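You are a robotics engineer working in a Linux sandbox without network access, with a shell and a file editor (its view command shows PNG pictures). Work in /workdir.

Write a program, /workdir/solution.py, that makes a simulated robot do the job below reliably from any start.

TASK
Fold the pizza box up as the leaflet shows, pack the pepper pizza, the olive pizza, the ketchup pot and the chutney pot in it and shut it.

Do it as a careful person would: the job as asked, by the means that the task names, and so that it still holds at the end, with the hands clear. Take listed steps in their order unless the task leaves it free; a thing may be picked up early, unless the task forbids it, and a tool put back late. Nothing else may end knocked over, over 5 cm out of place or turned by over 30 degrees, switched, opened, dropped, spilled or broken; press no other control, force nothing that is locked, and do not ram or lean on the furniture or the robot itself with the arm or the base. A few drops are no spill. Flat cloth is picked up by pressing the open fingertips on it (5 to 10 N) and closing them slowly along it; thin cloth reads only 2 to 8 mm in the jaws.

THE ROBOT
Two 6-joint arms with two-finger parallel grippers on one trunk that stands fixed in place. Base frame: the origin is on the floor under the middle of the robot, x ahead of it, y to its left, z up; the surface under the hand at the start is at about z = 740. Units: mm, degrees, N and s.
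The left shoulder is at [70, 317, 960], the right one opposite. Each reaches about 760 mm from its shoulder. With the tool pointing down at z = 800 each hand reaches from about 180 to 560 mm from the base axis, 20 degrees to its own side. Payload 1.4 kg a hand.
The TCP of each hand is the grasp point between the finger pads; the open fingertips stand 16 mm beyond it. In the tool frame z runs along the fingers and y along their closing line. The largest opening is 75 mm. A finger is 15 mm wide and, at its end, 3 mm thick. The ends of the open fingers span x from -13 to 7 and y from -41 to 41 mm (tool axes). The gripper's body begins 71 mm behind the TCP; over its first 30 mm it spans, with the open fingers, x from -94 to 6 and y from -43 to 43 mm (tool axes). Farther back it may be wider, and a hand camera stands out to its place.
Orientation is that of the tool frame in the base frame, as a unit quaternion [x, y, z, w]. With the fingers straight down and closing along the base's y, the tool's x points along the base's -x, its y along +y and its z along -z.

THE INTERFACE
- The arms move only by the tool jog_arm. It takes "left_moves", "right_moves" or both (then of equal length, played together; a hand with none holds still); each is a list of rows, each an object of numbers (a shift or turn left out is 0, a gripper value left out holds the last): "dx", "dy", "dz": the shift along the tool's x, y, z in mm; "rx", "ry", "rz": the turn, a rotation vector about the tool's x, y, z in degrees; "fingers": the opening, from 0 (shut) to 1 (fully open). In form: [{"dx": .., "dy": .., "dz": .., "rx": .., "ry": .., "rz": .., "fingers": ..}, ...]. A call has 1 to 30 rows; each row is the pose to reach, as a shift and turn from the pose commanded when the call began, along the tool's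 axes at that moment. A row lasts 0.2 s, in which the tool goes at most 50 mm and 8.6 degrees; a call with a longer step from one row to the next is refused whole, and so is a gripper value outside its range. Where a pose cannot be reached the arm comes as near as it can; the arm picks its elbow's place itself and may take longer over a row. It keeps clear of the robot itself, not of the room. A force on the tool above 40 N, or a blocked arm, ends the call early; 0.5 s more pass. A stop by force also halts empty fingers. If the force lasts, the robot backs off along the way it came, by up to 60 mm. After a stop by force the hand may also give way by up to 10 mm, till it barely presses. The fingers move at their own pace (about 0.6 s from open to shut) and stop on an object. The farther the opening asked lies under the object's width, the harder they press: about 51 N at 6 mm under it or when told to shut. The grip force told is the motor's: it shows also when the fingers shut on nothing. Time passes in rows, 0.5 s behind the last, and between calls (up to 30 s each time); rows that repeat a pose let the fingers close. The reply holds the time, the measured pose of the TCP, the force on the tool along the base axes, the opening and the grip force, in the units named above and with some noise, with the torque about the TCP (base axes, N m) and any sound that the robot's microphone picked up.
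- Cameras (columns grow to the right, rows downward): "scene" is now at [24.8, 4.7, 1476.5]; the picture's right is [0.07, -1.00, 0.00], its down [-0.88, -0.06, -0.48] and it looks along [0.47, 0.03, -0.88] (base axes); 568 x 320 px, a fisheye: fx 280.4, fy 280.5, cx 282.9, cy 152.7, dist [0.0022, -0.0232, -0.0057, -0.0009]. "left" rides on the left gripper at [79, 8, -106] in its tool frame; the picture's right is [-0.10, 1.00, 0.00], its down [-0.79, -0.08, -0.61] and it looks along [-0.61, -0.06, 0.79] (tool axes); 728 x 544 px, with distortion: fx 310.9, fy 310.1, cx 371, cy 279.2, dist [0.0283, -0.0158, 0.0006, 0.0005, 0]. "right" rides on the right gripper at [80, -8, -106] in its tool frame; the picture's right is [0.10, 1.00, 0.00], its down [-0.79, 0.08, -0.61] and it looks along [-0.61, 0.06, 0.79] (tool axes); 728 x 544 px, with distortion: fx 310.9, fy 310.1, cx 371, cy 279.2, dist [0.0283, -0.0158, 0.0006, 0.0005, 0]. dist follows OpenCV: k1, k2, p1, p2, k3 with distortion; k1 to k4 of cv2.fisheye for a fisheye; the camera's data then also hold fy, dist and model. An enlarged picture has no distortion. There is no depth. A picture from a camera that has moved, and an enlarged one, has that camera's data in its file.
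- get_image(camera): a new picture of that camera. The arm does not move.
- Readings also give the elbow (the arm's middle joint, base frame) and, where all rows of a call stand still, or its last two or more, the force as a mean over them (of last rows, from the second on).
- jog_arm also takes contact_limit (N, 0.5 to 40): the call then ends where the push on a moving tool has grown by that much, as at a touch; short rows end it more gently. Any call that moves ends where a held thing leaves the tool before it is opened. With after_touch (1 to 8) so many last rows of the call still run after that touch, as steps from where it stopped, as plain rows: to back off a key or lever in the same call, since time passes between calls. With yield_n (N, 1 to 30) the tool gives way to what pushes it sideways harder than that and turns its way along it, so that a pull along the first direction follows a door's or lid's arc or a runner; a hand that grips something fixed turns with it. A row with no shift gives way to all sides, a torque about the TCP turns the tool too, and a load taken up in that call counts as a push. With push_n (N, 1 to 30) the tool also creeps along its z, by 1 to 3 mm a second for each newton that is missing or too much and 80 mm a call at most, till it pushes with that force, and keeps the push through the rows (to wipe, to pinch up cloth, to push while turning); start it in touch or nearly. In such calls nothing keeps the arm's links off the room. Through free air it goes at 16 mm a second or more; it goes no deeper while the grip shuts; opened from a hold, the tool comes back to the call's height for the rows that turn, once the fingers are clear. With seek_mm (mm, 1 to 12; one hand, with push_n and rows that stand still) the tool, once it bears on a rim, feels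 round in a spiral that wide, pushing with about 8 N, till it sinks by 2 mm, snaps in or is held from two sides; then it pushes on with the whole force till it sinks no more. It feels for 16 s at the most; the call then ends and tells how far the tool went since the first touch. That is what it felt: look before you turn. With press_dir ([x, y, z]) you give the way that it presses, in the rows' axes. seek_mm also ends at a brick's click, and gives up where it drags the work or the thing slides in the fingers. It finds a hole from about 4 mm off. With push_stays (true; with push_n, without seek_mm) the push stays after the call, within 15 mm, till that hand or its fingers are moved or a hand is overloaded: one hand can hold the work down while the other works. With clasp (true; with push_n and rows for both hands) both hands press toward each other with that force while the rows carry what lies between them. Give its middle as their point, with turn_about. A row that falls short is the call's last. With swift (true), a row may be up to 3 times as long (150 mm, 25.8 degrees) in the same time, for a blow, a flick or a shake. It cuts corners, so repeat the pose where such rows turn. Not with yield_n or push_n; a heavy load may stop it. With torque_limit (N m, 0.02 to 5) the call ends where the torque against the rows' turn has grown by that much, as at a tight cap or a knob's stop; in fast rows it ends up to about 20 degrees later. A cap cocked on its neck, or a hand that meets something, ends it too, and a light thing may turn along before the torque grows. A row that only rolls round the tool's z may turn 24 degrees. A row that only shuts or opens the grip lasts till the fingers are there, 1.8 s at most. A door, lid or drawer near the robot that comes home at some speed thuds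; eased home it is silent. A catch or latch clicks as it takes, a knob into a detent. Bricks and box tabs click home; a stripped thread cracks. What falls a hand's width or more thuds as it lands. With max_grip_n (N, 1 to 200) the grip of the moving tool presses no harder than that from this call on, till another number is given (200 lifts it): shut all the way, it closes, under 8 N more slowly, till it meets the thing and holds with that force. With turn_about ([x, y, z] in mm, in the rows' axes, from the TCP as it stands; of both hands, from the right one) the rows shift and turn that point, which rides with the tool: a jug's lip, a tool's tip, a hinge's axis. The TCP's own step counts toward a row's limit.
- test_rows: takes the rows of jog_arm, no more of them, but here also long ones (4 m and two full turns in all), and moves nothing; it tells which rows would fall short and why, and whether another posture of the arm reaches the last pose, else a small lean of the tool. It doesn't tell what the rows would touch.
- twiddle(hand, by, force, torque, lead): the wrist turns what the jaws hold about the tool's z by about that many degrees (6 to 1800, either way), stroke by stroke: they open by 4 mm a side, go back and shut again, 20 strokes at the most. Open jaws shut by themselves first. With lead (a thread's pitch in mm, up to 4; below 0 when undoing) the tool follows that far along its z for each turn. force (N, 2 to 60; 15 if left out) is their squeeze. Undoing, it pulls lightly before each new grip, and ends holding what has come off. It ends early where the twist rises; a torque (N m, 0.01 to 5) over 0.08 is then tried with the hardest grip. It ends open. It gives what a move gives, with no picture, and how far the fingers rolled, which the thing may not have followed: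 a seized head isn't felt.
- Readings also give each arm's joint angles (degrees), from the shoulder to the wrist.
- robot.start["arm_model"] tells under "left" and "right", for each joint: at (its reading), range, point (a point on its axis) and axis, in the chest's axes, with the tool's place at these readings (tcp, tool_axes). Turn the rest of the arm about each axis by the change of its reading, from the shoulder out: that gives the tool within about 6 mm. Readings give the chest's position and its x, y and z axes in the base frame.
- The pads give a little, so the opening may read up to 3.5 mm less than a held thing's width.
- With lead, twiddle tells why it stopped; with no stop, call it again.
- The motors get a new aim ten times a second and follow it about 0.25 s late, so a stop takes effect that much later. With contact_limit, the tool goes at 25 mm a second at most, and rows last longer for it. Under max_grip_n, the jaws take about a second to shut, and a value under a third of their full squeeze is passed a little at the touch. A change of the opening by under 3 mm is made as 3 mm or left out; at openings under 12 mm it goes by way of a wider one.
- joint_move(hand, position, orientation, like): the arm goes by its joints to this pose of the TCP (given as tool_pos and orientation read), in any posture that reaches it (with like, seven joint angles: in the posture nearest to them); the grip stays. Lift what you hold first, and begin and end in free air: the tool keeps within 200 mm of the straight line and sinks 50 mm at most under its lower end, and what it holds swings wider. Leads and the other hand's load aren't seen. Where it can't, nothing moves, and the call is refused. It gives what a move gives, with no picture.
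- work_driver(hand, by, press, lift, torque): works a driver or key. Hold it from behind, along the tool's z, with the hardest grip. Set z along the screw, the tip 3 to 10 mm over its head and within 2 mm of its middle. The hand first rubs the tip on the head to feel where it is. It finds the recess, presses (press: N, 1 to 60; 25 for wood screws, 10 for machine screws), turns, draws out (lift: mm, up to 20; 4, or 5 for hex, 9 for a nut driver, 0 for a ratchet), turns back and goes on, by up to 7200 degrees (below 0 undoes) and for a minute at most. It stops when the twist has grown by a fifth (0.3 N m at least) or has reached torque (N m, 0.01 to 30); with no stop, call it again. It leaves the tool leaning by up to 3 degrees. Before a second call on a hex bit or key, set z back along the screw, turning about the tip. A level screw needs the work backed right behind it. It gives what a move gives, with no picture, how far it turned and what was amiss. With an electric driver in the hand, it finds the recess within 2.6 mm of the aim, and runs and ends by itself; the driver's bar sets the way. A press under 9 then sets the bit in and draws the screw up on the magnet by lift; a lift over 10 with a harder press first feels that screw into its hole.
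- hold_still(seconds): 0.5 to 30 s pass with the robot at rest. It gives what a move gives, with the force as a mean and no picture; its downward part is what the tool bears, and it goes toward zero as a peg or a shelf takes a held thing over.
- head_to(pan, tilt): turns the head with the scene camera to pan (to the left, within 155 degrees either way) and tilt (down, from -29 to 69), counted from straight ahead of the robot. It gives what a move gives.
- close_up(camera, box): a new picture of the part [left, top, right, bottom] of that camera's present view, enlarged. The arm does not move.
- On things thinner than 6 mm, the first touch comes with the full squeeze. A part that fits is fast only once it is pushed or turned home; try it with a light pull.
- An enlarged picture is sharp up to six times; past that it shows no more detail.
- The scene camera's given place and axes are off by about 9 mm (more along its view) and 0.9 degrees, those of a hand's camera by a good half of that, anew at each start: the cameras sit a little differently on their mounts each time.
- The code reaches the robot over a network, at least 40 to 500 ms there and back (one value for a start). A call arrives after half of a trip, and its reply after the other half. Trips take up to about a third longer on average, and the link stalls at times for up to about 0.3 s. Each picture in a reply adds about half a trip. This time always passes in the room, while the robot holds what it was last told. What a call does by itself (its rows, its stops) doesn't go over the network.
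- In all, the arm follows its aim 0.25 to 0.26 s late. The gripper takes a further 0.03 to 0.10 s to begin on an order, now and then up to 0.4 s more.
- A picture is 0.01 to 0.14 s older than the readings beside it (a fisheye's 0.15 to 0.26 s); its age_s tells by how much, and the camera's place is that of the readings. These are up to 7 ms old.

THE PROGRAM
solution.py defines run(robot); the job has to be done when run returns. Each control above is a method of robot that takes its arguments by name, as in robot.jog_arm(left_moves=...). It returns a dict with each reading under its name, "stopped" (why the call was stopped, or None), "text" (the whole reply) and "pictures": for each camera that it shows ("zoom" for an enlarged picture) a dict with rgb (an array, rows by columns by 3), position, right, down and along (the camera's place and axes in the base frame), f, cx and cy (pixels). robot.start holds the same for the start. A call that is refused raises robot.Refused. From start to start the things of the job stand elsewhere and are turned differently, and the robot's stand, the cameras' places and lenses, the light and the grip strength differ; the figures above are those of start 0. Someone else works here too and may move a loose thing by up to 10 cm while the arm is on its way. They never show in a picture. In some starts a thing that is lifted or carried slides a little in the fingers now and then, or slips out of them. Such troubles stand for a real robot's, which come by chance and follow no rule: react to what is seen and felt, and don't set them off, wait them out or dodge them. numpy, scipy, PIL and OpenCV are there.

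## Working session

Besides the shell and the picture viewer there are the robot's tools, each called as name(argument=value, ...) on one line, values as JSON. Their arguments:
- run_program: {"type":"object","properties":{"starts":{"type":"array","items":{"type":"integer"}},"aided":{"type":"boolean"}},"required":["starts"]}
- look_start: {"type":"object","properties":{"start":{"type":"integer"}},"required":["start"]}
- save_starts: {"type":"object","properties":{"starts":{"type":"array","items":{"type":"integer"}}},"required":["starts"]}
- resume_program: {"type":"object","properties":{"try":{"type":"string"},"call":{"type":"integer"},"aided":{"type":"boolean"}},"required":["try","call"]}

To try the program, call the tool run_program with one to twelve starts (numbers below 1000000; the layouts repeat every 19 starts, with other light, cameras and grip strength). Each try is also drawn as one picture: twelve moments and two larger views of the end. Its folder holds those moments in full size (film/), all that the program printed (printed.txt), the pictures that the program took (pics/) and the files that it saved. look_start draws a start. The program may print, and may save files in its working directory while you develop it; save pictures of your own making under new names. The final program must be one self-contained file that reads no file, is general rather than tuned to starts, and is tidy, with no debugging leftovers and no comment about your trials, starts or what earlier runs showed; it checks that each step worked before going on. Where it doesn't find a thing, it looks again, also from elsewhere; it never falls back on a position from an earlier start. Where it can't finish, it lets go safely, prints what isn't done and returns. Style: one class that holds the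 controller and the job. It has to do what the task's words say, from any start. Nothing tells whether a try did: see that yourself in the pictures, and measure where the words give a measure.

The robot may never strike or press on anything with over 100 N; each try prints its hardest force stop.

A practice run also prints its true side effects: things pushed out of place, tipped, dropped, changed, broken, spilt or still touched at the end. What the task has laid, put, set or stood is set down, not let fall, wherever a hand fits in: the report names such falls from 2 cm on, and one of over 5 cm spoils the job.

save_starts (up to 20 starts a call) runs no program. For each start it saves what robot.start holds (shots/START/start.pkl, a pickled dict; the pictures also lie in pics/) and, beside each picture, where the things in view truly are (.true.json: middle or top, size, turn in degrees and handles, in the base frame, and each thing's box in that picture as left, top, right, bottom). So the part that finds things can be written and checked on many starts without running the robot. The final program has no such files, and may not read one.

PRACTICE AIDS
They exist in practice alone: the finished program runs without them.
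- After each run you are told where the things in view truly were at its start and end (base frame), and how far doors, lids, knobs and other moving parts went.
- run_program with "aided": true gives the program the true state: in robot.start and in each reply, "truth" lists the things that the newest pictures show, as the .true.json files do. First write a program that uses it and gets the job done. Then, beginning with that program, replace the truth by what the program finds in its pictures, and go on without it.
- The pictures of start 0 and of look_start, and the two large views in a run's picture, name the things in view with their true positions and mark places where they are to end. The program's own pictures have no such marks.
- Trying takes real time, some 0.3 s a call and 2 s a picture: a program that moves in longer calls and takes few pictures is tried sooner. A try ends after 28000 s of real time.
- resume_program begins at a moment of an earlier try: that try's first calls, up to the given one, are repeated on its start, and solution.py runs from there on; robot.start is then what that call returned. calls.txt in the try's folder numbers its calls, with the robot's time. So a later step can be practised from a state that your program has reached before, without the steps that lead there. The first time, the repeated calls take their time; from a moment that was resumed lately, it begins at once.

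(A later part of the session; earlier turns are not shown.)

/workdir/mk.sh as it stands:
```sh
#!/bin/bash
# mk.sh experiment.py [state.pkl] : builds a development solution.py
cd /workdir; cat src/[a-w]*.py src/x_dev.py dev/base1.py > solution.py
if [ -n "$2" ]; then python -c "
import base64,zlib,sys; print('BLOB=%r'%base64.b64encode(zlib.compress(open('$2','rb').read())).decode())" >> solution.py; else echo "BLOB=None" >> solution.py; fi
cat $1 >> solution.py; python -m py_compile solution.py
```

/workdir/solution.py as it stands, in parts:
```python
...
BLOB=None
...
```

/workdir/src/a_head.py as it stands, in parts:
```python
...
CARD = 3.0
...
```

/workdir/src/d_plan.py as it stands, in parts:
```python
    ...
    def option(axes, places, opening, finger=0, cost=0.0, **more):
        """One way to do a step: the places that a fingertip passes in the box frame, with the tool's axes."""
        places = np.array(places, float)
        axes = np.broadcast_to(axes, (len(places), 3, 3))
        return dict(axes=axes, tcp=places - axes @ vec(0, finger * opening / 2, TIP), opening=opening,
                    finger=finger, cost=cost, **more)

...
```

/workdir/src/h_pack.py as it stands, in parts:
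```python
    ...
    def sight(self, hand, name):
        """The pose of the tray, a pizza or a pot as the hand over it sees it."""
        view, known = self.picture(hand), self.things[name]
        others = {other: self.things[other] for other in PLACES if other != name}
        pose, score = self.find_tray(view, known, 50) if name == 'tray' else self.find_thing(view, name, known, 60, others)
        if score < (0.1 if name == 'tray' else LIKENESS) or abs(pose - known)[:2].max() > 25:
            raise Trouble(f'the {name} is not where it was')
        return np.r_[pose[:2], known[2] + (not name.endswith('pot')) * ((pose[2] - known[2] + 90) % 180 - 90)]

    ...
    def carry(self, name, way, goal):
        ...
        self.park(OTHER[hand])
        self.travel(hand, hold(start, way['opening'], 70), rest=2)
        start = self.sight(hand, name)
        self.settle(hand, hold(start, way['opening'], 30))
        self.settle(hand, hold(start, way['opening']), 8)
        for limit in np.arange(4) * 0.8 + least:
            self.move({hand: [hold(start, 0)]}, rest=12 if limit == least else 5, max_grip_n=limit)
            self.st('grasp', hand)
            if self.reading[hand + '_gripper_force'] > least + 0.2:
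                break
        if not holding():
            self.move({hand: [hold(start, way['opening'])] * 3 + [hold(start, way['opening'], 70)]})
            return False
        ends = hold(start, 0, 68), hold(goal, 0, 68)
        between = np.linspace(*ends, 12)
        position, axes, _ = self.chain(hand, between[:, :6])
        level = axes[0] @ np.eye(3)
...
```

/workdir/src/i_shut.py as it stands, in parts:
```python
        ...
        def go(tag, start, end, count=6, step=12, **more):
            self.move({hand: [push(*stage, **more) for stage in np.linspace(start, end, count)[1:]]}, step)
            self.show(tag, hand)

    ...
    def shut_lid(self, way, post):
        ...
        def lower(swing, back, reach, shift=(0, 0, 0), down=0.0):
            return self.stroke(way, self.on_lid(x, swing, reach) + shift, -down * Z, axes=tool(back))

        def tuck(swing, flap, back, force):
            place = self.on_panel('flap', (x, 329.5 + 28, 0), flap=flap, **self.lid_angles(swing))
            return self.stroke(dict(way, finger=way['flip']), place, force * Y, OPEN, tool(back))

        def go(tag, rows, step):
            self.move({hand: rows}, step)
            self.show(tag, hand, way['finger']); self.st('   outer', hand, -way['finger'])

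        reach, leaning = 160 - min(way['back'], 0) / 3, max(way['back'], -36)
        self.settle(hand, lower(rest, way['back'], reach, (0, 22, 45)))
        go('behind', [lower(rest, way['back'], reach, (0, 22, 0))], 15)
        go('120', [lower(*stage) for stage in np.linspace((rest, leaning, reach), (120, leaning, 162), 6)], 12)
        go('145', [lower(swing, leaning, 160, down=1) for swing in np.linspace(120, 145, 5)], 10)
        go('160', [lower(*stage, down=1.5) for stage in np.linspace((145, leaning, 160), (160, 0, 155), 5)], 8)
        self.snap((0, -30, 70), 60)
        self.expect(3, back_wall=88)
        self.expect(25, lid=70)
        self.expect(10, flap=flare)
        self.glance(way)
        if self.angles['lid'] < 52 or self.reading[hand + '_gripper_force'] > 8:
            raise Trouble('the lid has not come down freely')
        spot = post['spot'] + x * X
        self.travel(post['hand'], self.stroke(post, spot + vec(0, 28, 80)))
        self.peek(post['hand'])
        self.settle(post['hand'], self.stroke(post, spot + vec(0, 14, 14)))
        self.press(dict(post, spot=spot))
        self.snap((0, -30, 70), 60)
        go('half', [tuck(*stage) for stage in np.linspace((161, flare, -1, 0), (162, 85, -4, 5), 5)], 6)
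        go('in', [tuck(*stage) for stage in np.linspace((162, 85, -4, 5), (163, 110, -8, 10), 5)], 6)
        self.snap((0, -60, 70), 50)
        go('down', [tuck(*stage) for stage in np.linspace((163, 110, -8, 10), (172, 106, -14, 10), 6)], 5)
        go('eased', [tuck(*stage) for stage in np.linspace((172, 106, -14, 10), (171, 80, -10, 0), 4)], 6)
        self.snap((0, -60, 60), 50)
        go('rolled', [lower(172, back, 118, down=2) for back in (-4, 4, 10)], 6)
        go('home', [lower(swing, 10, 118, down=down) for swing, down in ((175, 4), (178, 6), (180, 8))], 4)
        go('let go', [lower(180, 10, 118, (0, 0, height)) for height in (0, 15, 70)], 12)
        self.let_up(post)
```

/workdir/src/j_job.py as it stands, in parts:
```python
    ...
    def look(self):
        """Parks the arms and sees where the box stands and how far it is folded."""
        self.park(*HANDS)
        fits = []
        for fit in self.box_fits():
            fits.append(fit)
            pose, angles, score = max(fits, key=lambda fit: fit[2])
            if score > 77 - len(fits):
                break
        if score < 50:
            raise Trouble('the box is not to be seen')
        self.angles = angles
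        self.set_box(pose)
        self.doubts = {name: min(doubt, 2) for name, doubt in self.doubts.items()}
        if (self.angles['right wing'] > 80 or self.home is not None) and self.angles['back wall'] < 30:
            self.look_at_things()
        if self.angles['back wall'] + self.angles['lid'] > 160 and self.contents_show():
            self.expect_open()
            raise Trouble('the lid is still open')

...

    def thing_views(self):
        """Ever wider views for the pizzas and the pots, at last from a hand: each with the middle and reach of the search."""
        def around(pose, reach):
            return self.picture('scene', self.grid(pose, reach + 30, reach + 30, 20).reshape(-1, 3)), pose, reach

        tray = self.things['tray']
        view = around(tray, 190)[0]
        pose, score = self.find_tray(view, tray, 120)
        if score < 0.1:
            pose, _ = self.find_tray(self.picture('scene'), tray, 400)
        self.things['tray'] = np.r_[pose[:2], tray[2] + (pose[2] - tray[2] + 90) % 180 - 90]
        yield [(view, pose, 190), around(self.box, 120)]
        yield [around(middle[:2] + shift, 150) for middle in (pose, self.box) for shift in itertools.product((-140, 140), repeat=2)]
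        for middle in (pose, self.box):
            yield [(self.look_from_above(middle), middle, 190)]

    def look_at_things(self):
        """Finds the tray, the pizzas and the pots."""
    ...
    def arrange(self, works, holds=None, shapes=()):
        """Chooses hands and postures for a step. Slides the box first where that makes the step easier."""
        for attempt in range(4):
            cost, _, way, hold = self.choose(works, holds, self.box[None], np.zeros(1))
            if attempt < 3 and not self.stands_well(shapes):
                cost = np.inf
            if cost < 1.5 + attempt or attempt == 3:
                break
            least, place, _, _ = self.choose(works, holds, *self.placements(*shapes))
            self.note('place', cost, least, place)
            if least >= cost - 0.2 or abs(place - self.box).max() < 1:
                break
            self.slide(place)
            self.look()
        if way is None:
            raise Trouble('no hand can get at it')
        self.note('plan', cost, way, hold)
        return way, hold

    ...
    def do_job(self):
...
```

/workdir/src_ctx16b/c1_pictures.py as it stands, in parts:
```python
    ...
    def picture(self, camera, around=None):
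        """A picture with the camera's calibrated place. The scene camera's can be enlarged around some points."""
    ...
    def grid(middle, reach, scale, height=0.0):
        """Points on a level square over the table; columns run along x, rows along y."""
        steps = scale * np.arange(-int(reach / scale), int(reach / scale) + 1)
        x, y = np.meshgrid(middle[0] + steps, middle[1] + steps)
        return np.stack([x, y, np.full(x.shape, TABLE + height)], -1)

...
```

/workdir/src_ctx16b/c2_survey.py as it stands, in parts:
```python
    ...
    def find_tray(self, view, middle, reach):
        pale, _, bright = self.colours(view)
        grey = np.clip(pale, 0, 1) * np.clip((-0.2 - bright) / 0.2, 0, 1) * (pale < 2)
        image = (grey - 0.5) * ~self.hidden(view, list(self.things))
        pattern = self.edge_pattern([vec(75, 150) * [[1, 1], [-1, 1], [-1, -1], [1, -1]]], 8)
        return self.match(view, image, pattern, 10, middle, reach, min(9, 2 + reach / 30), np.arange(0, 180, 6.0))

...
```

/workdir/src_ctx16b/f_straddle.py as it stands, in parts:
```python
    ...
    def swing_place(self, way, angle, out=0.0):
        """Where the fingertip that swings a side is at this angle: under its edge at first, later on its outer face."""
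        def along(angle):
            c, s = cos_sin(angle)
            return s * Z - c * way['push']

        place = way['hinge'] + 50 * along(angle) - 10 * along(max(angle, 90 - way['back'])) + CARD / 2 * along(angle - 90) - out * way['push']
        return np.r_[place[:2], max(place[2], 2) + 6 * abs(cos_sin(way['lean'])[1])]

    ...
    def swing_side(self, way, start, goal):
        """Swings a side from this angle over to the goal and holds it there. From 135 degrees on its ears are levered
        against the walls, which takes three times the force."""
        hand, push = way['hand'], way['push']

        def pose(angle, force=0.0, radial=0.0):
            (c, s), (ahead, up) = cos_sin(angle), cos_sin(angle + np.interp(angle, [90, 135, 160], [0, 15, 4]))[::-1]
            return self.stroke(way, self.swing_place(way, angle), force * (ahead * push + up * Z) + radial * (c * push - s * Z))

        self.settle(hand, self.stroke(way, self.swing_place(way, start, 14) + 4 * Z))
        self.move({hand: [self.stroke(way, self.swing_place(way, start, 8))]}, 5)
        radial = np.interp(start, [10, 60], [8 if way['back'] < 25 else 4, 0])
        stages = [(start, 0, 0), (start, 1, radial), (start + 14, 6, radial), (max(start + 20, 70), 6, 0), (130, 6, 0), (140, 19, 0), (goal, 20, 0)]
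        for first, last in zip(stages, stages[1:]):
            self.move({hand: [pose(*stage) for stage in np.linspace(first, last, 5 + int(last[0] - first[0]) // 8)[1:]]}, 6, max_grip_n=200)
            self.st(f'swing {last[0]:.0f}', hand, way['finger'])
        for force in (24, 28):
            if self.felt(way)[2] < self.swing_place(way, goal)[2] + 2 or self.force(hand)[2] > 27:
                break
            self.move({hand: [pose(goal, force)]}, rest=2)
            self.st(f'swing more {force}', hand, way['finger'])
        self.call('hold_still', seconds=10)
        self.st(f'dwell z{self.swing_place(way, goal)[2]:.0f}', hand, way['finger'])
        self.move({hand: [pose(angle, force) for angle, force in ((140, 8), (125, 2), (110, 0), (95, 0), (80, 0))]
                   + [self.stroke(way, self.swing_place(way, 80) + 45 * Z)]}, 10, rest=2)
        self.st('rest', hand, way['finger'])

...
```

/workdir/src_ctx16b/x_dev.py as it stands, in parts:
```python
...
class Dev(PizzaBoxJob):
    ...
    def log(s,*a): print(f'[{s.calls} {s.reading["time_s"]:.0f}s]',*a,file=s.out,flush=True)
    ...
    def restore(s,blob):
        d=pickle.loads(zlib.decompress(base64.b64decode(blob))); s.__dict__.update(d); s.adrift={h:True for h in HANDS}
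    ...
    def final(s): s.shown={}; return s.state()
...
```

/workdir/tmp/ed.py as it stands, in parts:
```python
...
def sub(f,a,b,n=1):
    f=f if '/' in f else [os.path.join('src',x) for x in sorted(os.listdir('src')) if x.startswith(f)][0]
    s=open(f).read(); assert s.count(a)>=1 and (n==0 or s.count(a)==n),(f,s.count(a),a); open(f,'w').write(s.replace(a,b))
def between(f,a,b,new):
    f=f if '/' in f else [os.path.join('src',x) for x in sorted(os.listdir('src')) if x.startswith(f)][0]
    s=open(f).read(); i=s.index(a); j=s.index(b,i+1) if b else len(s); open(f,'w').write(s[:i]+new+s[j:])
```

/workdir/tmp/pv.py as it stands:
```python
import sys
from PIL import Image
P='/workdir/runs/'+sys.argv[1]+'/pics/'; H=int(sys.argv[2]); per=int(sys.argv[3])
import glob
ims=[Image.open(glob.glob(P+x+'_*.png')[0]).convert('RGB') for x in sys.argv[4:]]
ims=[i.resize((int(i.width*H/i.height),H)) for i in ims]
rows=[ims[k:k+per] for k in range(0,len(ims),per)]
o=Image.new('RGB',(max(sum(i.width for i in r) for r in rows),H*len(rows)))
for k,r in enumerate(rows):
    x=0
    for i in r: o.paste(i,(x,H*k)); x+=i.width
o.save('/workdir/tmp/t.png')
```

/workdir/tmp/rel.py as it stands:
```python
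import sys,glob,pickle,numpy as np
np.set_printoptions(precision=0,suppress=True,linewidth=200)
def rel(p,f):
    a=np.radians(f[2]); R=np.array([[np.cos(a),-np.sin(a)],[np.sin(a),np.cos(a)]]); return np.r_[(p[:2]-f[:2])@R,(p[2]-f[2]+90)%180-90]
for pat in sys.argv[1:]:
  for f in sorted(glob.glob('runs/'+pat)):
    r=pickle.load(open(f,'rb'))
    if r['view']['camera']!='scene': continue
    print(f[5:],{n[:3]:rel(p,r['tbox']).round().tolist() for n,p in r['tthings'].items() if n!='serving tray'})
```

```bash
cd /workdir; tmp/g 086_start78 1587 1630 'plan|\] (160|hold|half|in|down|eased|rolled|home|STOPPED|let go) ' 200; tmp/g 086_start78 1699 1745 'plan|\] (160|hold|half|in|down|eased|rolled|home|STOPPED|let go) ' 200; grep -h "plan shut" runs/08[2-6]*/log.txt | grep -o "'lean': -\?[0-9]*, 'flip': -\?1, 'back'" | sort | uniq -c; for r in runs/08[256]_start*; do f=$(ls $r/state_*raise_the_back_wall.pkl 2>/dev/null | head -1); [ -n "$f" ] && c=$(basename $f | cut -d_ -f2) && python tmp/rel.py "$(basename $r)/rec_$(printf %04d $c)_*" | head -1; done | cut -c1-150
```

```text
1587 plan shut the lid 1.95 l{'x': 0, 'lean': 10, 'flip': 1, 'back': -36} r{'spot': [0.0, 107.0, 0.0], 'lean': -20, 'flip': 1} box [393.9 -96.5 229.8]
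1602 160 l [-0.3 -36.4 109.5] F [0.8 -7.7 -0.2] w 72.7 g 0.6 L=67 box[383 -88 -128]
1614 hold r [-1 109.6 -0.5] F [3 -2.2 21.3] w 0.0 g 43.4 RBE=90 BW=90 LBE=90 box[383 -88 -128]
1616 half l [-0.2 0.7 94.2] F [-1.7 4.4 0.1] w 72.7 g 0.8 BW=87 L=74 F=101 box[383 -88 -128]
1617 in l [-1.6 9.1 94.9] F [-0.5 3.9 1.8] w 73.1 g 3.4 F=119 box[383 -88 -128]
1619 down l [-1.2 27 88.7] F [-0.6 5.9 0 ] w 72.7 g 1.6 L=69 F=130 box[383 -88 -128]
1620 eased l [-0.5 5.5 81.5] F [-0.9 7.8 1.5] w 73.4 g 4.7 BW=90 box[375 -81 -128]
1622 rolled l [-0.2 22.9 92.4] F [-3.4 -3.2 19 ] w 74.5 g 11.9 BW=85 L=71 box[376 -83 -128] tilt9
1623 STOPPED  8 (left hand): the arm was blocked (hand on something o [([-0.2, 2.8, 14.0], ([1 , -11.1, 94.4]))]
1699 plan shut the lid 1.8 l{'x': 0, 'lean': 20, 'flip': -1, 'back': -18} r{'spot': [0.0, 107.0, 0.0], 'lean': 10, 'flip': 1} box [373.6 -38.1 197.3]
1713 160 l [-2.8 -38.9 111.5] F [0.6 -5.3 0.3] w 75.0 g 0.2 L=66 box[364 -21 -161]
1728 hold r [-1.6 107.4 -1.1] F [-0.4 2.2 22.2] w 0.0 g 43.4 RBE=90 BW=90 L=68 LBE=90 box[364 -21 -161]
1730 half l [-2.1 -1.6 94.4] F [-1.1 4.6 -2 ] w 75.0 g 0.3 BW=86 L=76 F=98 box[365 -25 -161]
1731 in l [-0.8 22.6 100.7] F [-0.5 2.8 -0.4] w 75.0 g 0.4 L=70 F=129 box[365 -25 -161]
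1733 down l [1.2 18.4 83.8] F [0.9 -0.7 2.1] w 75.0 g 0.2 L=77 box[364 -28 -159]
1734 eased l [-2.4 -1.8 77 ] F [0.9 -0.3 0.8] w 75.0 g 0.1 BW=90 L=75 F=124 box[364 -21 -159]
1736 STOPPED  4 (left hand): the arm was blocked (hand on something o [([-1.8, -1.0, 6.9], ([-9.4, -19.5, 97.9]))]
      9 'lean': -10, 'flip': 1, 'back'
      9 'lean': -20, 'flip': 1, 'back'
      9 'lean': -30, 'flip': 1, 'back'
      1 'lean': 0, 'flip': 1, 'back'
      2 'lean': 10, 'flip': -1, 'back'
      1 'lean': 10, 'flip': 1, 'back'
      1 'lean': 20, 'flip': -1, 'back'
      1 'lean': 30, 'flip': -1, 'back'
082_start40/rec_1058_116.pkl {'pep': [-24.0, 42.0, 0.0], 'oli': [-24.0, -31.0, 1.0], 'ket': [55.0, 42.0, 78.0], 'chu': [56.0, -29.0, -11.0]}
082_start41/rec_0941_104.pkl {'pep': [-24.0, 40.0, 0.0], 'oli': [-27.0, -34.0, 2.0], 'ket': [58.0, 39.0, 88.0], 'chu': [55.0, -31.0, -90.0]}
082_start42/rec_0866_100.pkl {'pep': [-20.0, 40.0, 0.0], 'oli': [-28.0, -32.0, 2.0], 'ket': [57.0, 37.0, 85.0], 'chu': [58.0, -33.0, -34.0]}
082_start44/rec_0997_111.pkl {'pep': [-22.0, 45.0, 0.0], 'oli': [-26.0, -31.0, 1.0], 'ket': [54.0, 41.0, -41.0], 'chu': [51.0, -31.0, -39.0]}
082_start45/rec_1156_119.pkl {'pep': [-26.0, 44.0, 0.0], 'oli': [-29.0, -31.0, -1.0], 'ket': [53.0, 42.0, -84.0], 'chu': [54.0, -28.0, -83.0]}
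082_start48/rec_0940_096.pkl {'pep': [-24.0, 43.0, 0.0], 'oli': [-25.0, -30.0, 0.0], 'ket': [59.0, 40.0, 80.0], 'chu': [60.0, -32.0, 80.0]}
082_start50/rec_1026_112.pkl {'pep': [-25.0, 40.0, 0.0], 'oli': [-22.0, -32.0, 0.0], 'ket': [63.0, 37.0, -81.0], 'chu': [60.0, -34.0, -51.0]}
082_start52/rec_0904_104.pkl {'pep': [-26.0, 41.0, 2.0], 'oli': [-26.0, -29.0, 1.0], 'ket': [59.0, 38.0, 41.0], 'chu': [56.0, -31.0, 72.0]}
082_start53/rec_0890_103.pkl {'pep': [-24.0, 40.0, 2.0], 'oli': [-22.0, -32.0, 1.0], 'ket': [56.0, 38.0, 58.0], 'chu': [57.0, -30.0, -63.0]}
082_start55/rec_1061_109.pkl {'pep': [-26.0, 46.0, 0.0], 'oli': [-25.0, -27.0, 0.0], 'ket': [58.0, 39.0, 81.0], 'chu': [61.0, -28.0, 54.0]}
085_start48/rec_1059_157.pkl {'pep': [-26.0, 41.0, 0.0], 'oli': [-22.0, -31.0, 0.0], 'ket': [64.0, 38.0, 79.0], 'chu': [62.0, -32.0, 78.0]}
085_start50/rec_1027_151.pkl {'pep': [-24.0, 44.0, 0.0], 'oli': [-18.0, -28.0, 1.0], 'ket': [53.0, 43.0, -18.0], 'chu': [59.0, -28.0, -21.0]}
085_start53/rec_1004_147.pkl {'pep': [-23.0, 42.0, -1.0], 'oli': [-25.0, -29.0, 0.0], 'ket': [58.0, 40.0, -63.0], 'chu': [61.0, -31.0, 88.0]}
085_start55/rec_1004_146.pkl {'pep': [-27.0, 40.0, 1.0], 'oli': [-26.0, -30.0, 0.0], 'ket': [59.0, 39.0, -43.0], 'chu': [53.0, -31.0, 78.0]}
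085_start58/rec_1028_124.pkl {'pep': [-25.0, 39.0, 1.0], 'oli': [-24.0, -30.0, 0.0], 'ket': [52.0, 43.0, 70.0], 'chu': [57.0, -31.0, 40.0]}
085_start65/rec_1259_146.pkl {'pep': [-23.0, 41.0, 0.0], 'oli': [-23.0, -28.0, 0.0], 'ket': [58.0, 41.0, -64.0], 'chu': [54.0, -29.0, 26.0]}
085_start66/rec_1002_148.pkl {'pep': [-23.0, 41.0, 1.0], 'oli': [-18.0, -31.0, 1.0], 'ket': [61.0, 41.0, 2.0], 'chu': [59.0, -31.0, 33.0]}
085_start68/rec_1000_138.pkl {'pep': [-29.0, 41.0, 0.0], 'oli': [-26.0, -31.0, 0.0], 'ket': [59.0, 40.0, -36.0], 'chu': [61.0, -33.0, -36.0]}
085_start70/rec_1038_138.pkl {'pep': [-27.0, 46.0, 0.0], 'oli': [-26.0, -23.0, -1.0], 'ket': [59.0, 44.0, -88.0], 'chu': [57.0, -26.0, -87.0]}
085_start73/rec_0973_140.pkl {'pep': [-23.0, 39.0, 0.0], 'oli': [-22.0, -33.0, 1.0], 'ket': [55.0, 41.0, -70.0], 'chu': [59.0, -33.0, -70.0]}
085_start75/rec_1254_162.pkl {'pep': [-27.0, 40.0, 1.0], 'oli': [-29.0, -31.0, 0.0], 'ket': [61.0, 40.0, 68.0], 'chu': [55.0, -32.0, 67.0]}
086_start76/rec_0997_128.pkl {'pep': [-25.0, 38.0, 1.0], 'oli': [-25.0, -32.0, 1.0], 'ket': [56.0, 40.0, 54.0], 'chu': [55.0, -31.0, 54.0]}
086_start78/rec_1442_190.pkl {'pep': [-20.0, 42.0, 1.0], 'oli': [-24.0, -31.0, 1.0], 'ket': [61.0, 39.0, 43.0], 'chu': [61.0, -33.0, 45.0]}
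086_start81/rec_1364_194.pkl {'pep': [-22.0, 37.0, 1.0], 'oli': [-23.0, -33.0, 1.0], 'ket': [60.0, 39.0, -1.0], 'chu': [58.0, -31.0, -29.0]}
086_start83/rec_1188_176.pkl {'pep': [-28.0, 42.0, 1.0], 'oli': [-26.0, -34.0, 0.0], 'ket': [54.0, 37.0, -53.0], 'chu': [57.0, -33.0, -54.0]}
086_start85/rec_1576_204.pkl {'pep': [-27.0, 39.0, 2.0], 'oli': [-26.0, -31.0, 1.0], 'ket': [61.0, 41.0, -53.0], 'chu': [55.0, -31.0, -83.0]}
086_start90/rec_1032_132.pkl {'pep': [-21.0, 41.0, -1.0], 'oli': [-24.0, -30.0, -1.0], 'ket': [61.0, 36.0, 42.0], 'chu': [58.0, -33.0, 71.0]}
```

```bash
cd /workdir; python tmp/pv.py 086_start78 568 3 1555 1568 1572 1675 1690 1693
```

```text
(no output)
```

View /workdir/tmp/t.png

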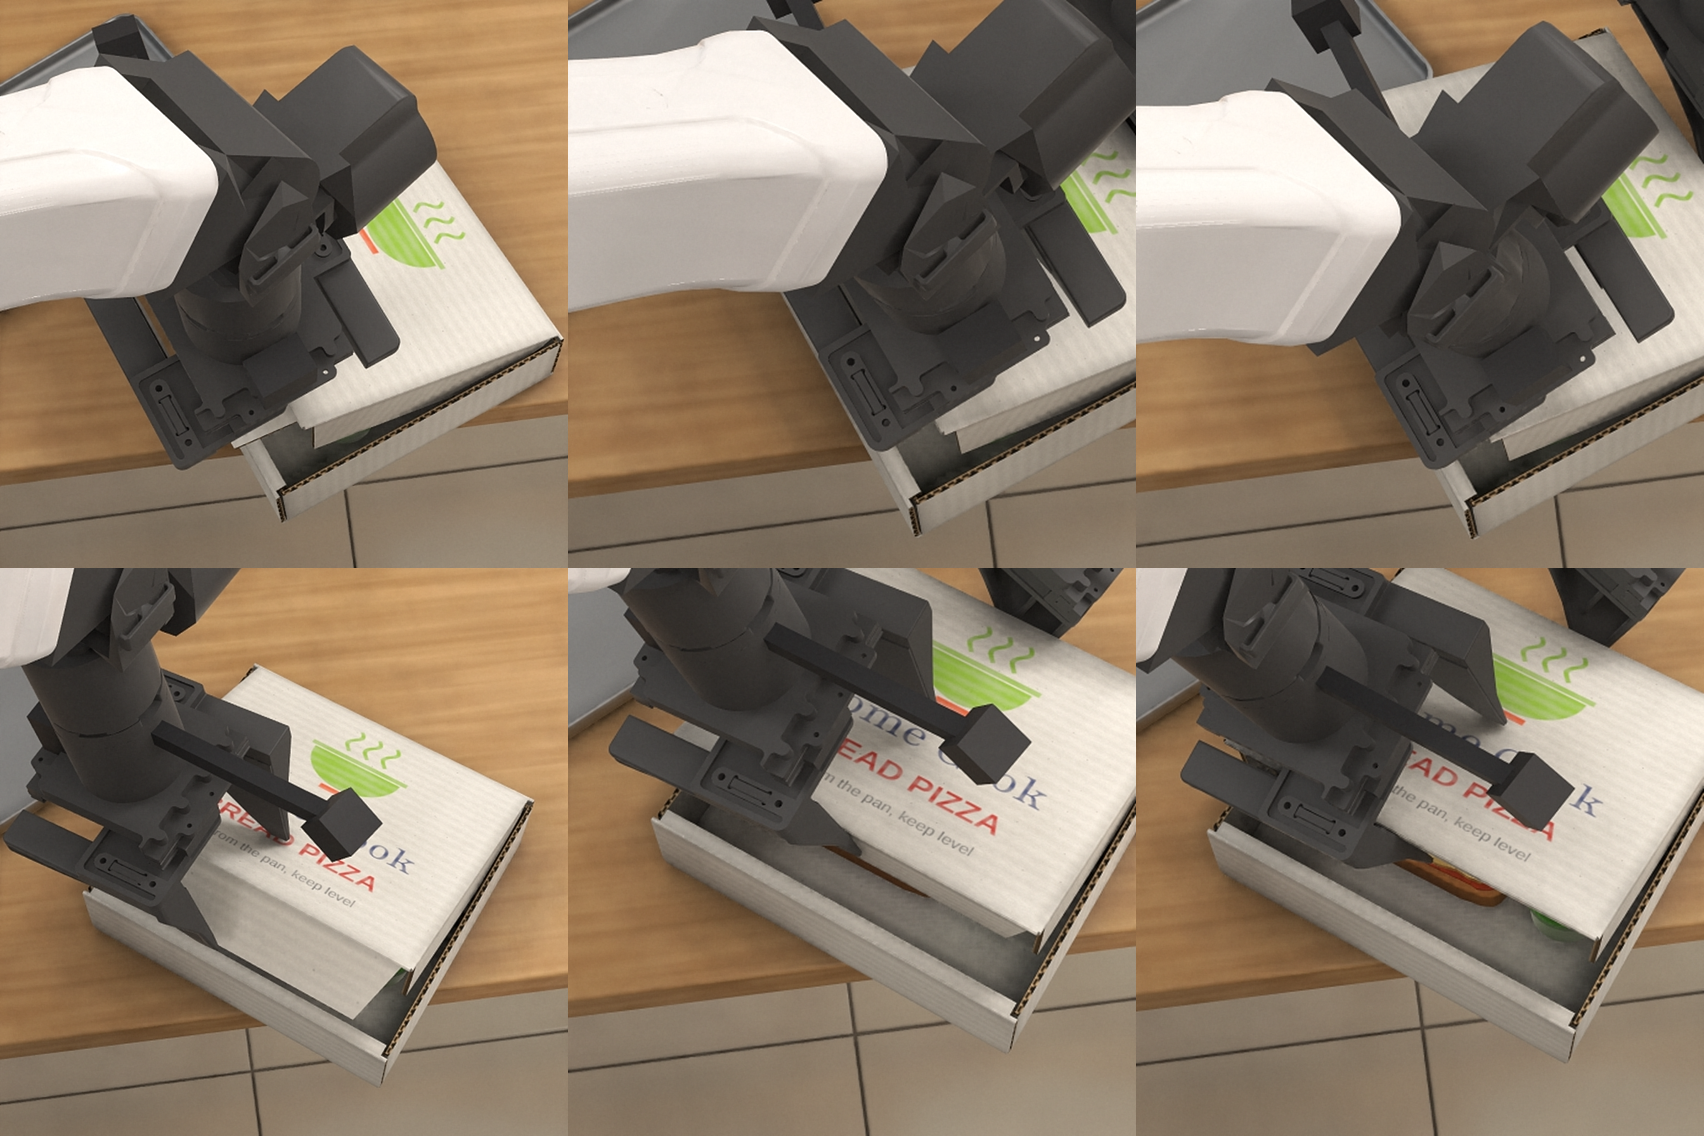

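```bash
cd /workdir; cp -r src src_ctx17; cat tmp/ed.py; tmp/g 086_start82 60 330 'plan|swing|LOOKED|rest|dwell|TROU' 150 | head -48; ls runs/086_start82/state* | tr '\n' ' '; sed -n 1,60p src/e_fold.py
```

```text
import os; os.chdir('/workdir')
def sub(f,a,b,n=1):
    f=f if '/' in f else [os.path.join('src',x) for x in sorted(os.listdir('src')) if x.startswith(f)][0]
    s=open(f).read(); assert s.count(a)>=1 and (n==0 or s.count(a)==n),(f,s.count(a),a); open(f,'w').write(s.replace(a,b))
def between(f,a,b,new):
    f=f if '/' in f else [os.path.join('src',x) for x in sorted(os.listdir('src')) if x.startswith(f)][0]
    s=open(f).read(); i=s.index(a); j=s.index(b,i+1) if b else len(s); open(f,'w').write(s[:i]+new+s[j:])
65 rest r [-89.9 58.7 27 ] F [-0 0.5 -3.1] w 75.1 g 0.1 box[340 -292 179]
76 rest r [-86 60.1 27 ] F [-7.2 1 -2.8] w 74.8 g 0.1 box[339 -292 179]
88 rest r [-86.6 59 26.9] F [1.1 0.2 -4.6] w 75.1 g 0.0 LS=3 box[338 -292 179]
103 rest r [-87.3 59.3 29.7] F [-0.5 0.2 -4.5] w 74.5 g 0.2 box[334 -291 179]
114 TROUBLE Trouble('the arm was stopped:  6 (right hand): the force on the tool passed its limit at 40 N (the readings are from after the stop)')
120 LOOKED fold the left side LS=9 box[333 -291 179] SEEN LS10
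120 plan fold the left side 0.0 r{'lean': 0, 'flip': -1} box [331.1 -290.1 179.6]
133 rest r [-84.8 64 26.2] F [-0.5 0.1 -5.8] w 75.1 g 0.0 LS=21 box[322 -291 179]
147 plan fold the left side 2.02 r{'back': 18, 'lean': 13, 'flip': -1} l{'spot': [15.0, -62.0, 3.0]} box [311.1 -231.8 181 ]
166 swing 21 r [-140.8 -0 7 ] F [-8.7 0.5 -1.7] w 40.5 g 2.4 LS=25 box[314 -232 -180]
167 swing 35 r [-130.3 -0.7 20.4] F [-11.4 1.2 -3 ] w 40.5 g 3.1 LS=44 box[314 -232 -180]
168 swing 70 r [-112.2 0.5 35.6] F [-12.6 0.9 -8.3] w 40.5 g 2.9 LS=72 box[314 -232 -180]
169 swing 130 r [-78.9 1.6 30.2] F [-8.1 0.1 -0.3] w 40.2 g 1.9 LS=132 box[313 -232 -180]
170 swing 140 r [-71.5 2.2 24.3] F [-6.2 -1.1 10.5] w 40.5 g 2.4 LFE=-10 LS=140 LBE=-10 box[313 -232 -180]
171 swing 157 r [-68.2 1.9 19.2] F [-3.4 -1.1 20.9] w 40.0 g 0.1 LFE=-32 LS=149 LBE=-32 box[313 -232 -180]
172 dwell z20 r [-67.2 2.1 15 ] F [-3.6 -0 12.7] w 40.2 g 0.6 LFE=-73 LS=159 LBE=-73 box[313 -232 -180]
173 rest r [-111.9 0.5 82.8] F [-1.7 0.2 -4.3] w 40.0 g 0.1 LFE=-41 LS=95 LBE=-41 box[313 -232 -180]
178 LOOKED fold the left side LFE=-41 LS=95 LBE=-41 box[313 -232 -180] SEEN LS95 LFE-42 LBE-40
192 plan fold the right side 0.04 r{'lean': 0, 'flip': -1} box [376.8 -229.1 165.5]
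206 rest r [92 -55.8 28.1] F [-4.6 -3.5 -3.4] w 75.1 g 0.0 box[378 -229 165]
220 rest r [94.3 -61.5 27.9] F [-4.5 -2.8 -3.7] w 74.8 g 0.1 box[376 -228 165]
235 rest r [91.9 -55.5 27.5] F [-0.8 -0.9 -4 ] w 75.1 g 0.1 RS=17 box[379 -229 164]
254 plan fold the right side 0.75 l{'back': 32, 'lean': 26, 'flip': -1} r{'spot': [-15.0, 62.0, 3.0]} box [414.6 -236.4 148 ]
273 swing 17 l [142.4 -50 10.5] F [5.8 -0.2 2.9] w 39.7 g 1.7 RS=24 box[417 -237 147]
274 swing 31 l [130.4 -48.6 24.2] F [6.1 -1.4 -6.8] w 40.0 g 2.7 RS=42 box[417 -238 147]
275 swing 70 l [111.1 -51.4 41 ] F [11.1 -1.2 -3.3] w 40.2 g 3.3 RS=72 box[418 -237 147] tilt1
276 swing 130 l [67 -56.4 33.5] F [7.3 -1 3.3] w 39.7 g 0.1 RS=47 box[418 -237 146]
277 swing 140 l [67.5 -76.5 4.9] F [6.5 -0.3 2.5] w 39.7 g 0.0 box[418 -237 146]
278 swing 157 l [70 -73.5 -1.6] F [10.3 -5.5 16.7] w 39.4 g 0.1 box[418 -237 146]
279 dwell z21 l [69.8 -73.2 -1.5] F [7.4 -4.7 16.2] w 39.4 g 0.0 box[418 -238 146]
280 rest l [106.3 -49.9 85.8] F [-1 -0.5 -4.7] w 39.7 g 0.2 box[418 -238 146]
287 LOOKED fold the right side LFE=-40 LS=95 RS=47 LBE=-41 box[418 -238 146] SEEN RS48 LS96 LFE-42 LBE-41
287 plan fold the right side 0.2 l{'back': 32, 'lean': 13, 'flip': -1} r{'spot': [-15.0, 62.0, 3.0]} box [416.4 -236.7 146.9]
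303 swing 48 l [128.3 -48.8 31.2] F [1.5 0.4 1.8] w 41.6 g 0.2 RS=53 box[418 -238 146]
304 swing 62 l [106.1 -48.4 47.2] F [11.1 -2.4 0.7] w 41.9 g 1.9 RS=85 box[418 -238 146]
305 swing 70 l [88.8 -45.1 61.4] F [6.8 -2 3.5] w 41.6 g 0.1 RS=47 box[418 -238 146]
306 swing 130 l [67.3 -54.1 34.8] F [8.4 -2.2 2.4] w 41.6 g 0.2 box[418 -238 146]
307 swing 140 l [72.4 -71.7 10.2] F [9 -1.7 2.3] w 41.6 g 0.0 box[418 -238 146]
308 swing 157 l [78.7 -70.9 -1.5] F [10.7 -5.1 15.3] w 41.3 g 0.0 box[418 -238 146]
309 dwell z20 l [78.6 -70.5 -1.5] F [7.1 -2.7 15.3] w 41.3 g 0.1 box[417 -238 146]
310 rest l [107.1 -48.2 83.4] F [-0.1 -0.3 -5.1] w 41.6 g 0.0 box[417 -238 146]
317 LOOKED fold the right side LFE=-40 LS=95 RS=47 LBE=-41 box[417 -238 146] SEEN RS48 LS96 LFE-42 LBE-41
317 plan fold the right side 0.19 l{'back': 32, 'lean': 13, 'flip': -1} r{'spot': [-15.0, 62.0, 3.0]} box [415.5 -237 146.7]
runs/086_start82/state_120_fold_the_left_side.pkl runs/086_start82/state_178_fold_the_left_side.pkl runs/086_start82/state_287_fold_the_right_side.pkl runs/086_start82/state_317_fold_the_right_side.pkl runs/086_start82/state_348_fold_the_right_side.pkl runs/086_start82/state_377_fold_the_right_side.pkl runs/086_start82/state_39_find_the_blank.pkl runs/086_start82/state_407_fold_the_right_side.pkl runs/086_start82/state_437_fold_the_right_side.pkl runs/086_start82/state_467_fold_the_right_side.pkl 
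    # ---------------------------------------------------------------- strokes

    def on_panel(self, name, point, **changes):
        """Where a point of the flat blank lies in the box frame, with some creases at other angles."""
        angles = dict(self.angles, **{key.replace('_', ' '): value for key, value in changes.items()})
        axes, shift = self.panel_frames(angles)[name]
        return shift + axes @ vec(*point)

    def stroke(self, way, place, force=(0, 0, 0), opening=None, axes=None):
        """The waypoint for the working fingertip of an option at a place in the box frame, or in the option's own."""
        origin, frame = self.box_frame(way.get('frame'))
        return self.waypoint(way['hand'], origin + frame @ place, frame @ (way['axes'][0] if axes is None else axes),
                             way['opening'] if opening is None else opening, way['finger'], frame @ vec(*force))

    def felt(self, way):
        """Where the working fingertip is, in the box frame."""
        origin, frame = self.box_frame(way.get('frame'))
        return (self.fingertip(way['hand'], way['finger']) - origin) @ frame

    def touch_down(self, way, rows):
        """Goes down row by row till the fingertip bears on something. Gives its place and the force on it."""
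        hand = way['hand']
        for row in rows:
            self.move({hand: [row]}, 5)
            if self.force(hand)[2] > 10:
                break
        return self.felt(way), max(self.force(hand)[2], 0)

    def press(self, hold, push=(0, 0, 0)):
        """Presses the base on the table, bracing it against a push."""
        hand, spot = hold['hand'], hold['spot']
        self.settle(hand, self.stroke(hold, spot + 10 * Z))
        spot, borne = self.touch_down(hold, [self.stroke(hold, spot + height * Z) for height in (1, -3)])
        force = -(24 - borne / 2) * Z - push
        self.move({hand: [self.stroke(hold, spot, share * force) for share in (0.33, 0.67, 1)]}, 8)
        self.bear_down(hand, self.stroke(hold, spot, force), 0, 23)
        self.st('hold', hand)

    def let_up(self, hold):
        spot = self.felt(hold)
        self.move({hold['hand']: [self.stroke(hold, spot, -6 * Z), self.stroke(hold, spot + 8 * Z), self.stroke(hold, spot + 68 * Z)]}, 20)

    def ear_pose(self, ear, flip, lean, angle, side):
        """The place between the fingertips and the tool's axes that hold an ear at these angles of its own and of its side."""
        sign, end = SIDES[ear.split()[0]], 1 if 'back' in ear else -1
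        axes, shift = self.panel_frames({**self.angles, ear: angle, PANELS[ear][0]: side})[ear]
        grasp = np.stack([flip * end * Y, np.cross(-sign * X, flip * end * Y), -sign * X], 1) @ about(1, -flip * lean)
        return shift + axes @ vec(sign * 131, end * (93.1 + 40 - lean / 8), CARD / 2), axes @ grasp

    def ear_options(self, ear):
        """Ways to take an ear from above and turn it in, all the way or a part of it."""
        options, start = [], self.angles[ear]
        grasps = [(1, 0), (1, 14), (1, 28), (-1, -24), (-1, -12), (-1, 0), (-1, 12), (-1, 24)]
        for (flip, lean), askew, (most, cost) in itertools.product(grasps, (0, 24), ((145, 0), (132, 0.6), (100, 2.8), (80, 3.2))):
            if most > 100 or start < 30:
                above = self.ear_pose(ear, flip, lean, start, 86)[0] + 50 * Z
                places, axes = zip(*[self.ear_pose(ear, flip, lean, angle, 86) for angle in np.linspace(start + askew, most, 5)])
                options.append(self.option(np.array([axes[0], *axes]), [above, *places], 44, cost=cost + (lean / 40) ** 2 + askew / 80,
                                           flip=flip, lean=lean, most=most, askew=askew))
```

```bash
cd /workdir/tmp; cat > p19a.py <<'E'
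from ed import *
sub('f_','''        place = way['hinge'] + 50 * along(angle) - 10 * along(max(angle, 90 - way['back'])) + CARD / 2 * along(angle - 90) - out * way['push']
''','''        depth = np.interp(angle, [30, 55, 110, 135], [10, 14, 14, 10])
        place = way['hinge'] + 50 * along(angle) - depth * along(max(angle, 90 - way['back'])) + CARD / 2 * along(angle - 90) - out * way['push']
''')
sub('f_','''        stages = [(start, 0, 0), (start, 1, radial), (start + 14, 6, radial), (max(start + 20, 70), 6, 0), (130, 6, 0), (140, 19, 0), (goal, 20, 0)]
''','''        rising = [(angle, np.clip(6 * (angle - start) / (0.7 * start + 4), 1, 6), radial * (angle < start + 20))
                  for angle in (start, start + 14, max(start + 28, 70), 130)]
        stages = [(start, 0, 0), *rising, (140, 19, 0), (goal, 20, 0)]
''')
sub('j_','''        """Chooses hands and postures for a step. Slides the box first where that makes the step easier."""
''','''        """Chooses hands and postures for a step, the more freely the oftener it has been tried.
        Slides the box first where that makes the step easier."""
        spread = 0.4 * max(self.tries[self.undone[0]] - 1, 0)
        works = [dict(option, cost=option['cost'] + spread * self.random.uniform(-0.5, 0.5)) for option in works]
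''')
sub('h_',"> least + 0.2:","> 0.88 * least:")
# lowering: the finger slides up the lid
sub('i_','''        go('120', [lower(*stage) for stage in np.linspace((rest, leaning, reach), (120, leaning, 162), 6)], 12)
        go('145', [lower(swing, leaning, 160, down=1) for swing in np.linspace(120, 145, 5)], 10)
        go('160', [lower(*stage, down=1.5) for stage in np.linspace((145, leaning, 160), (160, 0, 155), 5)], 8)
''','''        early = max(108, rest + 6)
        go('120', [lower(*stage) for stage in np.linspace((rest, leaning, reach), (early, leaning, 140), 6)], 12)
        go('125', [lower(*stage) for stage in np.linspace((early, leaning, 140), (125, leaning, 152), 4)], 10)
        go('145', [lower(*stage, down=1) for stage in np.linspace((125, leaning, 152), (145, leaning, 166), 5)], 10)
        go('160', [lower(*stage, down=1.5) for stage in np.linspace((145, leaning, 166), (160, 0, 155), 5)], 8)
''')
sub('i_','''(162, 85, -4, 5), 5)], 6)
        go('in', [tuck(*stage) for stage in np.linspace((162, 85, -4, 5), (163, 110, -8, 10), 5)], 6)''','''(162, 85, -3, 5), 5)], 6)
        go('in', [tuck(*stage) for stage in np.linspace((162, 85, -3, 5), (163, 106, -5, 10), 5)], 6)''')
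sub('i_','''        go('down', [tuck(*stage) for stage in np.linspace((163, 110, -8, 10), (172, 106, -14, 10), 6)], 5)
        go('eased', [tuck(*stage) for stage in np.linspace((172, 106, -14, 10), (171, 80, -10, 0), 4)], 6)''','''        go('caught', [tuck(*stage) for stage in np.linspace((163, 106, -5, 10), (168, 104, -7, 10), 4)], 5)
        go('down', [tuck(*stage) for stage in np.linspace((168, 104, -7, 10), (172, 104, -13, 9), 4)], 5)
        go('eased', [tuck(*stage) for stage in np.linspace((172, 104, -13, 9), (171, 80, -10, 0), 4)], 6)''')
sub('j_','''        if (self.angles['right wing'] > 80 or self.home is not None) and self.angles['back wall'] < 30:
            self.look_at_things()
''','''        if (self.angles['right wing'] > 80 or self.home is not None) and self.angles['back wall'] < 30:
            self.look_at_things()
        elif self.home is not None:
            self.look_at_tray()
''')
between('j_','    def thing_views(self)','        yield [around(middle[:2]','''    def view_around(self, pose, reach):
        """A picture of the table around a pose, with the middle and the reach of a search in it."""
        return self.picture('scene', self.grid(pose, reach + 30, reach + 30, 20).reshape(-1, 3)), pose, reach

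    def look_at_tray(self):
        tray = self.things['tray']
        view = self.view_around(tray, 190)[0]
        pose, score = self.find_tray(view, tray, 120)
        if score < 0.1:
            pose, score = self.find_tray(self.picture('scene'), tray, 400)
        if score > 0.06:
            self.things['tray'] = np.r_[pose[:2], tray[2] + (pose[2] - tray[2] + 90) % 180 - 90]
        return view

    def thing_views(self):
        """Ever wider views for the pizzas and the pots, at last from a hand."""
        view, pose = self.look_at_tray(), self.things['tray']
        yield [(view, pose, 190), self.view_around(self.box, 120)]
''')
sub('j_',"yield [around(middle[:2]","yield [self.view_around(middle[:2]")
E
python p19a.py; cd ..; grep -h "tray seen" runs/08[56]*/log.txt | awk '{print $5,$6}' | sort | uniq -c | awk '{printf "%s:%s:%s ",$2,$3,$1}'; echo; grep -h "tray seen" runs/08[56]*/log.txt | awk '$6<0.16' | cut -c1-80 | head -30; sed -n '/def find_tray/,/^$/p' src/c2_survey.py; grep -n "def \|^class " src/c*.py | cut -c1-120
```

```text
left:0.1:1 left:0.11:1 left:0.12:1 left:0.13:1 left:0.15:2 left:0.16:4 left:0.17:2 left:0.18:2 left:0.19:9 left:0.2:1 left:0.21:1 left:0.22:5 left:0.24:1 left:0.25:1 scene:0.15:1 scene:0.16:5 scene:0.17:5 scene:0.18:3 scene:0.19:6 scene:0.2:10 scene:0.21:11 scene:0.22:46 scene:0.23:13 scene:0.24:22 scene:0.25:22 scene:0.26:35 scene:0.27:15 scene:0.28:42 scene:0.29:22 scene:0.3:21 scene:0.31:29 scene:0.32:19 scene:0.33:13 scene:0.34:5 scene:0.35:45 scene:0.36:62 scene:0.37:21 scene:0.38:51 scene:0.39:7 scene:0.4:2 
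[728 1349s] tray seen left 0.12 [ 5.1 -1.2]
[1065 1891s] tray seen left 0.15 [2.3 0.3]
[979 1709s] tray seen left 0.15 [-2.8  2.1]
[1079 1795s] tray seen left 0.11 [-6.9  4.8]
[1248 2431s] tray seen left 0.1 [-2.3  2.7]
[1259 2460s] tray seen left 0.13 [-1.1 10.1]
[1317 2125s] tray seen scene 0.15 [-5.5 -1.4]
    def find_tray(self, view, middle, reach):
        pale, _, bright = self.colours(view)
        grey = np.clip(pale, 0, 1) * np.clip((-0.2 - bright) / 0.2, 0, 1) * (pale < 2)
        image = (grey - 0.5) * ~self.hidden(view, list(self.things))
        pattern = self.edge_pattern([vec(75, 150) * [[1, 1], [-1, 1], [-1, -1], [1, -1]]], 8)
        return self.match(view, image, pattern, 10, middle, reach, min(9, 2 + reach / 30), np.arange(0, 180, 6.0))

src/c1_pictures.py:4:    def picture(self, camera, around=None):
src/c1_pictures.py:15:    def view_of(self, camera, raw):
src/c1_pictures.py:27:    def placed(self, view):
src/c1_pictures.py:31:    def camera_pose(self, view, offsets, mount):
src/c1_pictures.py:39:    def project(view, points, slack=None):
src/c1_pictures.py:54:    def sample(image, pixels, order=1, outside=0.0):
src/c1_pictures.py:58:    def grid(middle, reach, scale, height=0.0):
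src/c1_pictures.py:64:    def from_above(self, view, image, points):
src/c1_pictures.py:70:    def tints(view):
src/c1_pictures.py:75:    def colours(self, view):
src/c1_pictures.py:81:    def match(self, view, image, pattern, height, middle, reach, scale, turns):
src/c2_survey.py:5:    def edge_pattern(outlines, band):
src/c2_survey.py:14:    def thing_pattern(name):
src/c2_survey.py:26:    def find_thing(self, view, name, middle, reach, others):
src/c2_survey.py:39:    def card_image(self, view):
src/c2_survey.py:44:    def find_blank(self):
src/c2_survey.py:60:    def find_table(self, view):
src/c2_survey.py:67:        def profile(yaw, axis):
src/c2_survey.py:74:    def find_tray(self, view, middle, reach):
src/c2_survey.py:81:    def survey(self):
src/c2_survey.py:104:    def learn_palette(self, *views):
src/c2_survey.py:118:    def pixels(view, every=1):
src/c2_survey.py:123:    def rays(view, pixels):
src/c2_survey.py:130:    def on_table(self, view, pixels, height):
src/c2_survey.py:135:    def hidden(self, view, skip=()):
src/c3_calibrate.py:4:    def fit_flat(self, view, spread):
src/c3_calibrate.py:16:        def outline(slack, every=1):
src/c3_calibrate.py:22:        def refine(slack):
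src/c3_calibrate.py:52:    def fingertip_pixels(self, views):
src/c3_calibrate.py:68:    def misfits(self, fits, tips, offsets, mount, box):
src/c3_calibrate.py:81:    def adjust(self, fits, tips):
src/c3_calibrate.py:83:        def errors(values):
src/c3_calibrate.py:93:    def measure_camera(self, view, spread):
src/c3_calibrate.py:102:    def lookouts(self, hand, count):
src/c3_calibrate.py:123:    def calibrate(self):
src/c4_box.py:4:    def box_maps(self, view):
src/c4_box.py:14:    def placed_panels(self, view, states):
src/c4_box.py:24:    def edge_evidence(self, view, image, borders, states, width):
src/c4_box.py:52:    def card_agreement(self, view, card, states):
src/c4_box.py:63:    def fit_box(self, view, doubts, doubt=11.0):
```

```bash
cd /workdir/tmp; cat > p19b.py <<'E'
from ed import *
sub('j_',"if score < 0.1:\n            pose, score = self.find_tray(self.picture('scene'), tray, 400)\n        if score > 0.06:","if score < 0.12:\n            pose, score = self.find_tray(self.picture('scene'), tray, 400)\n        if score > 0.12:")
sub('h_',"(0.1 if name == 'tray'","(0.07 if name == 'tray'")
E
python p19b.py; cd ..; cat > dev/a2.py <<'E'
class F(E):
    def steps(s):
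        st=super().steps()
        if STOP in [x[0] for x in st if not x[1]][:1][0]: raise KeyboardInterrupt
        return st
STOP='turn in'
def run(robot):
    s=F(robot)
    if BLOB: s.restore(BLOB); s.get_ready=lambda:None
    try: s.do_job()
    except KeyboardInterrupt: pass
    except Exception:
        import traceback; s.log('CRASH',traceback.format_exc()); print('CRASH')
    s.log('END',s.undone[:1],s.final())
E
./mk.sh dev/a2.py runs/086_start82/state_287_fold_the_right_side.pkl
```

```text
(no output)
```

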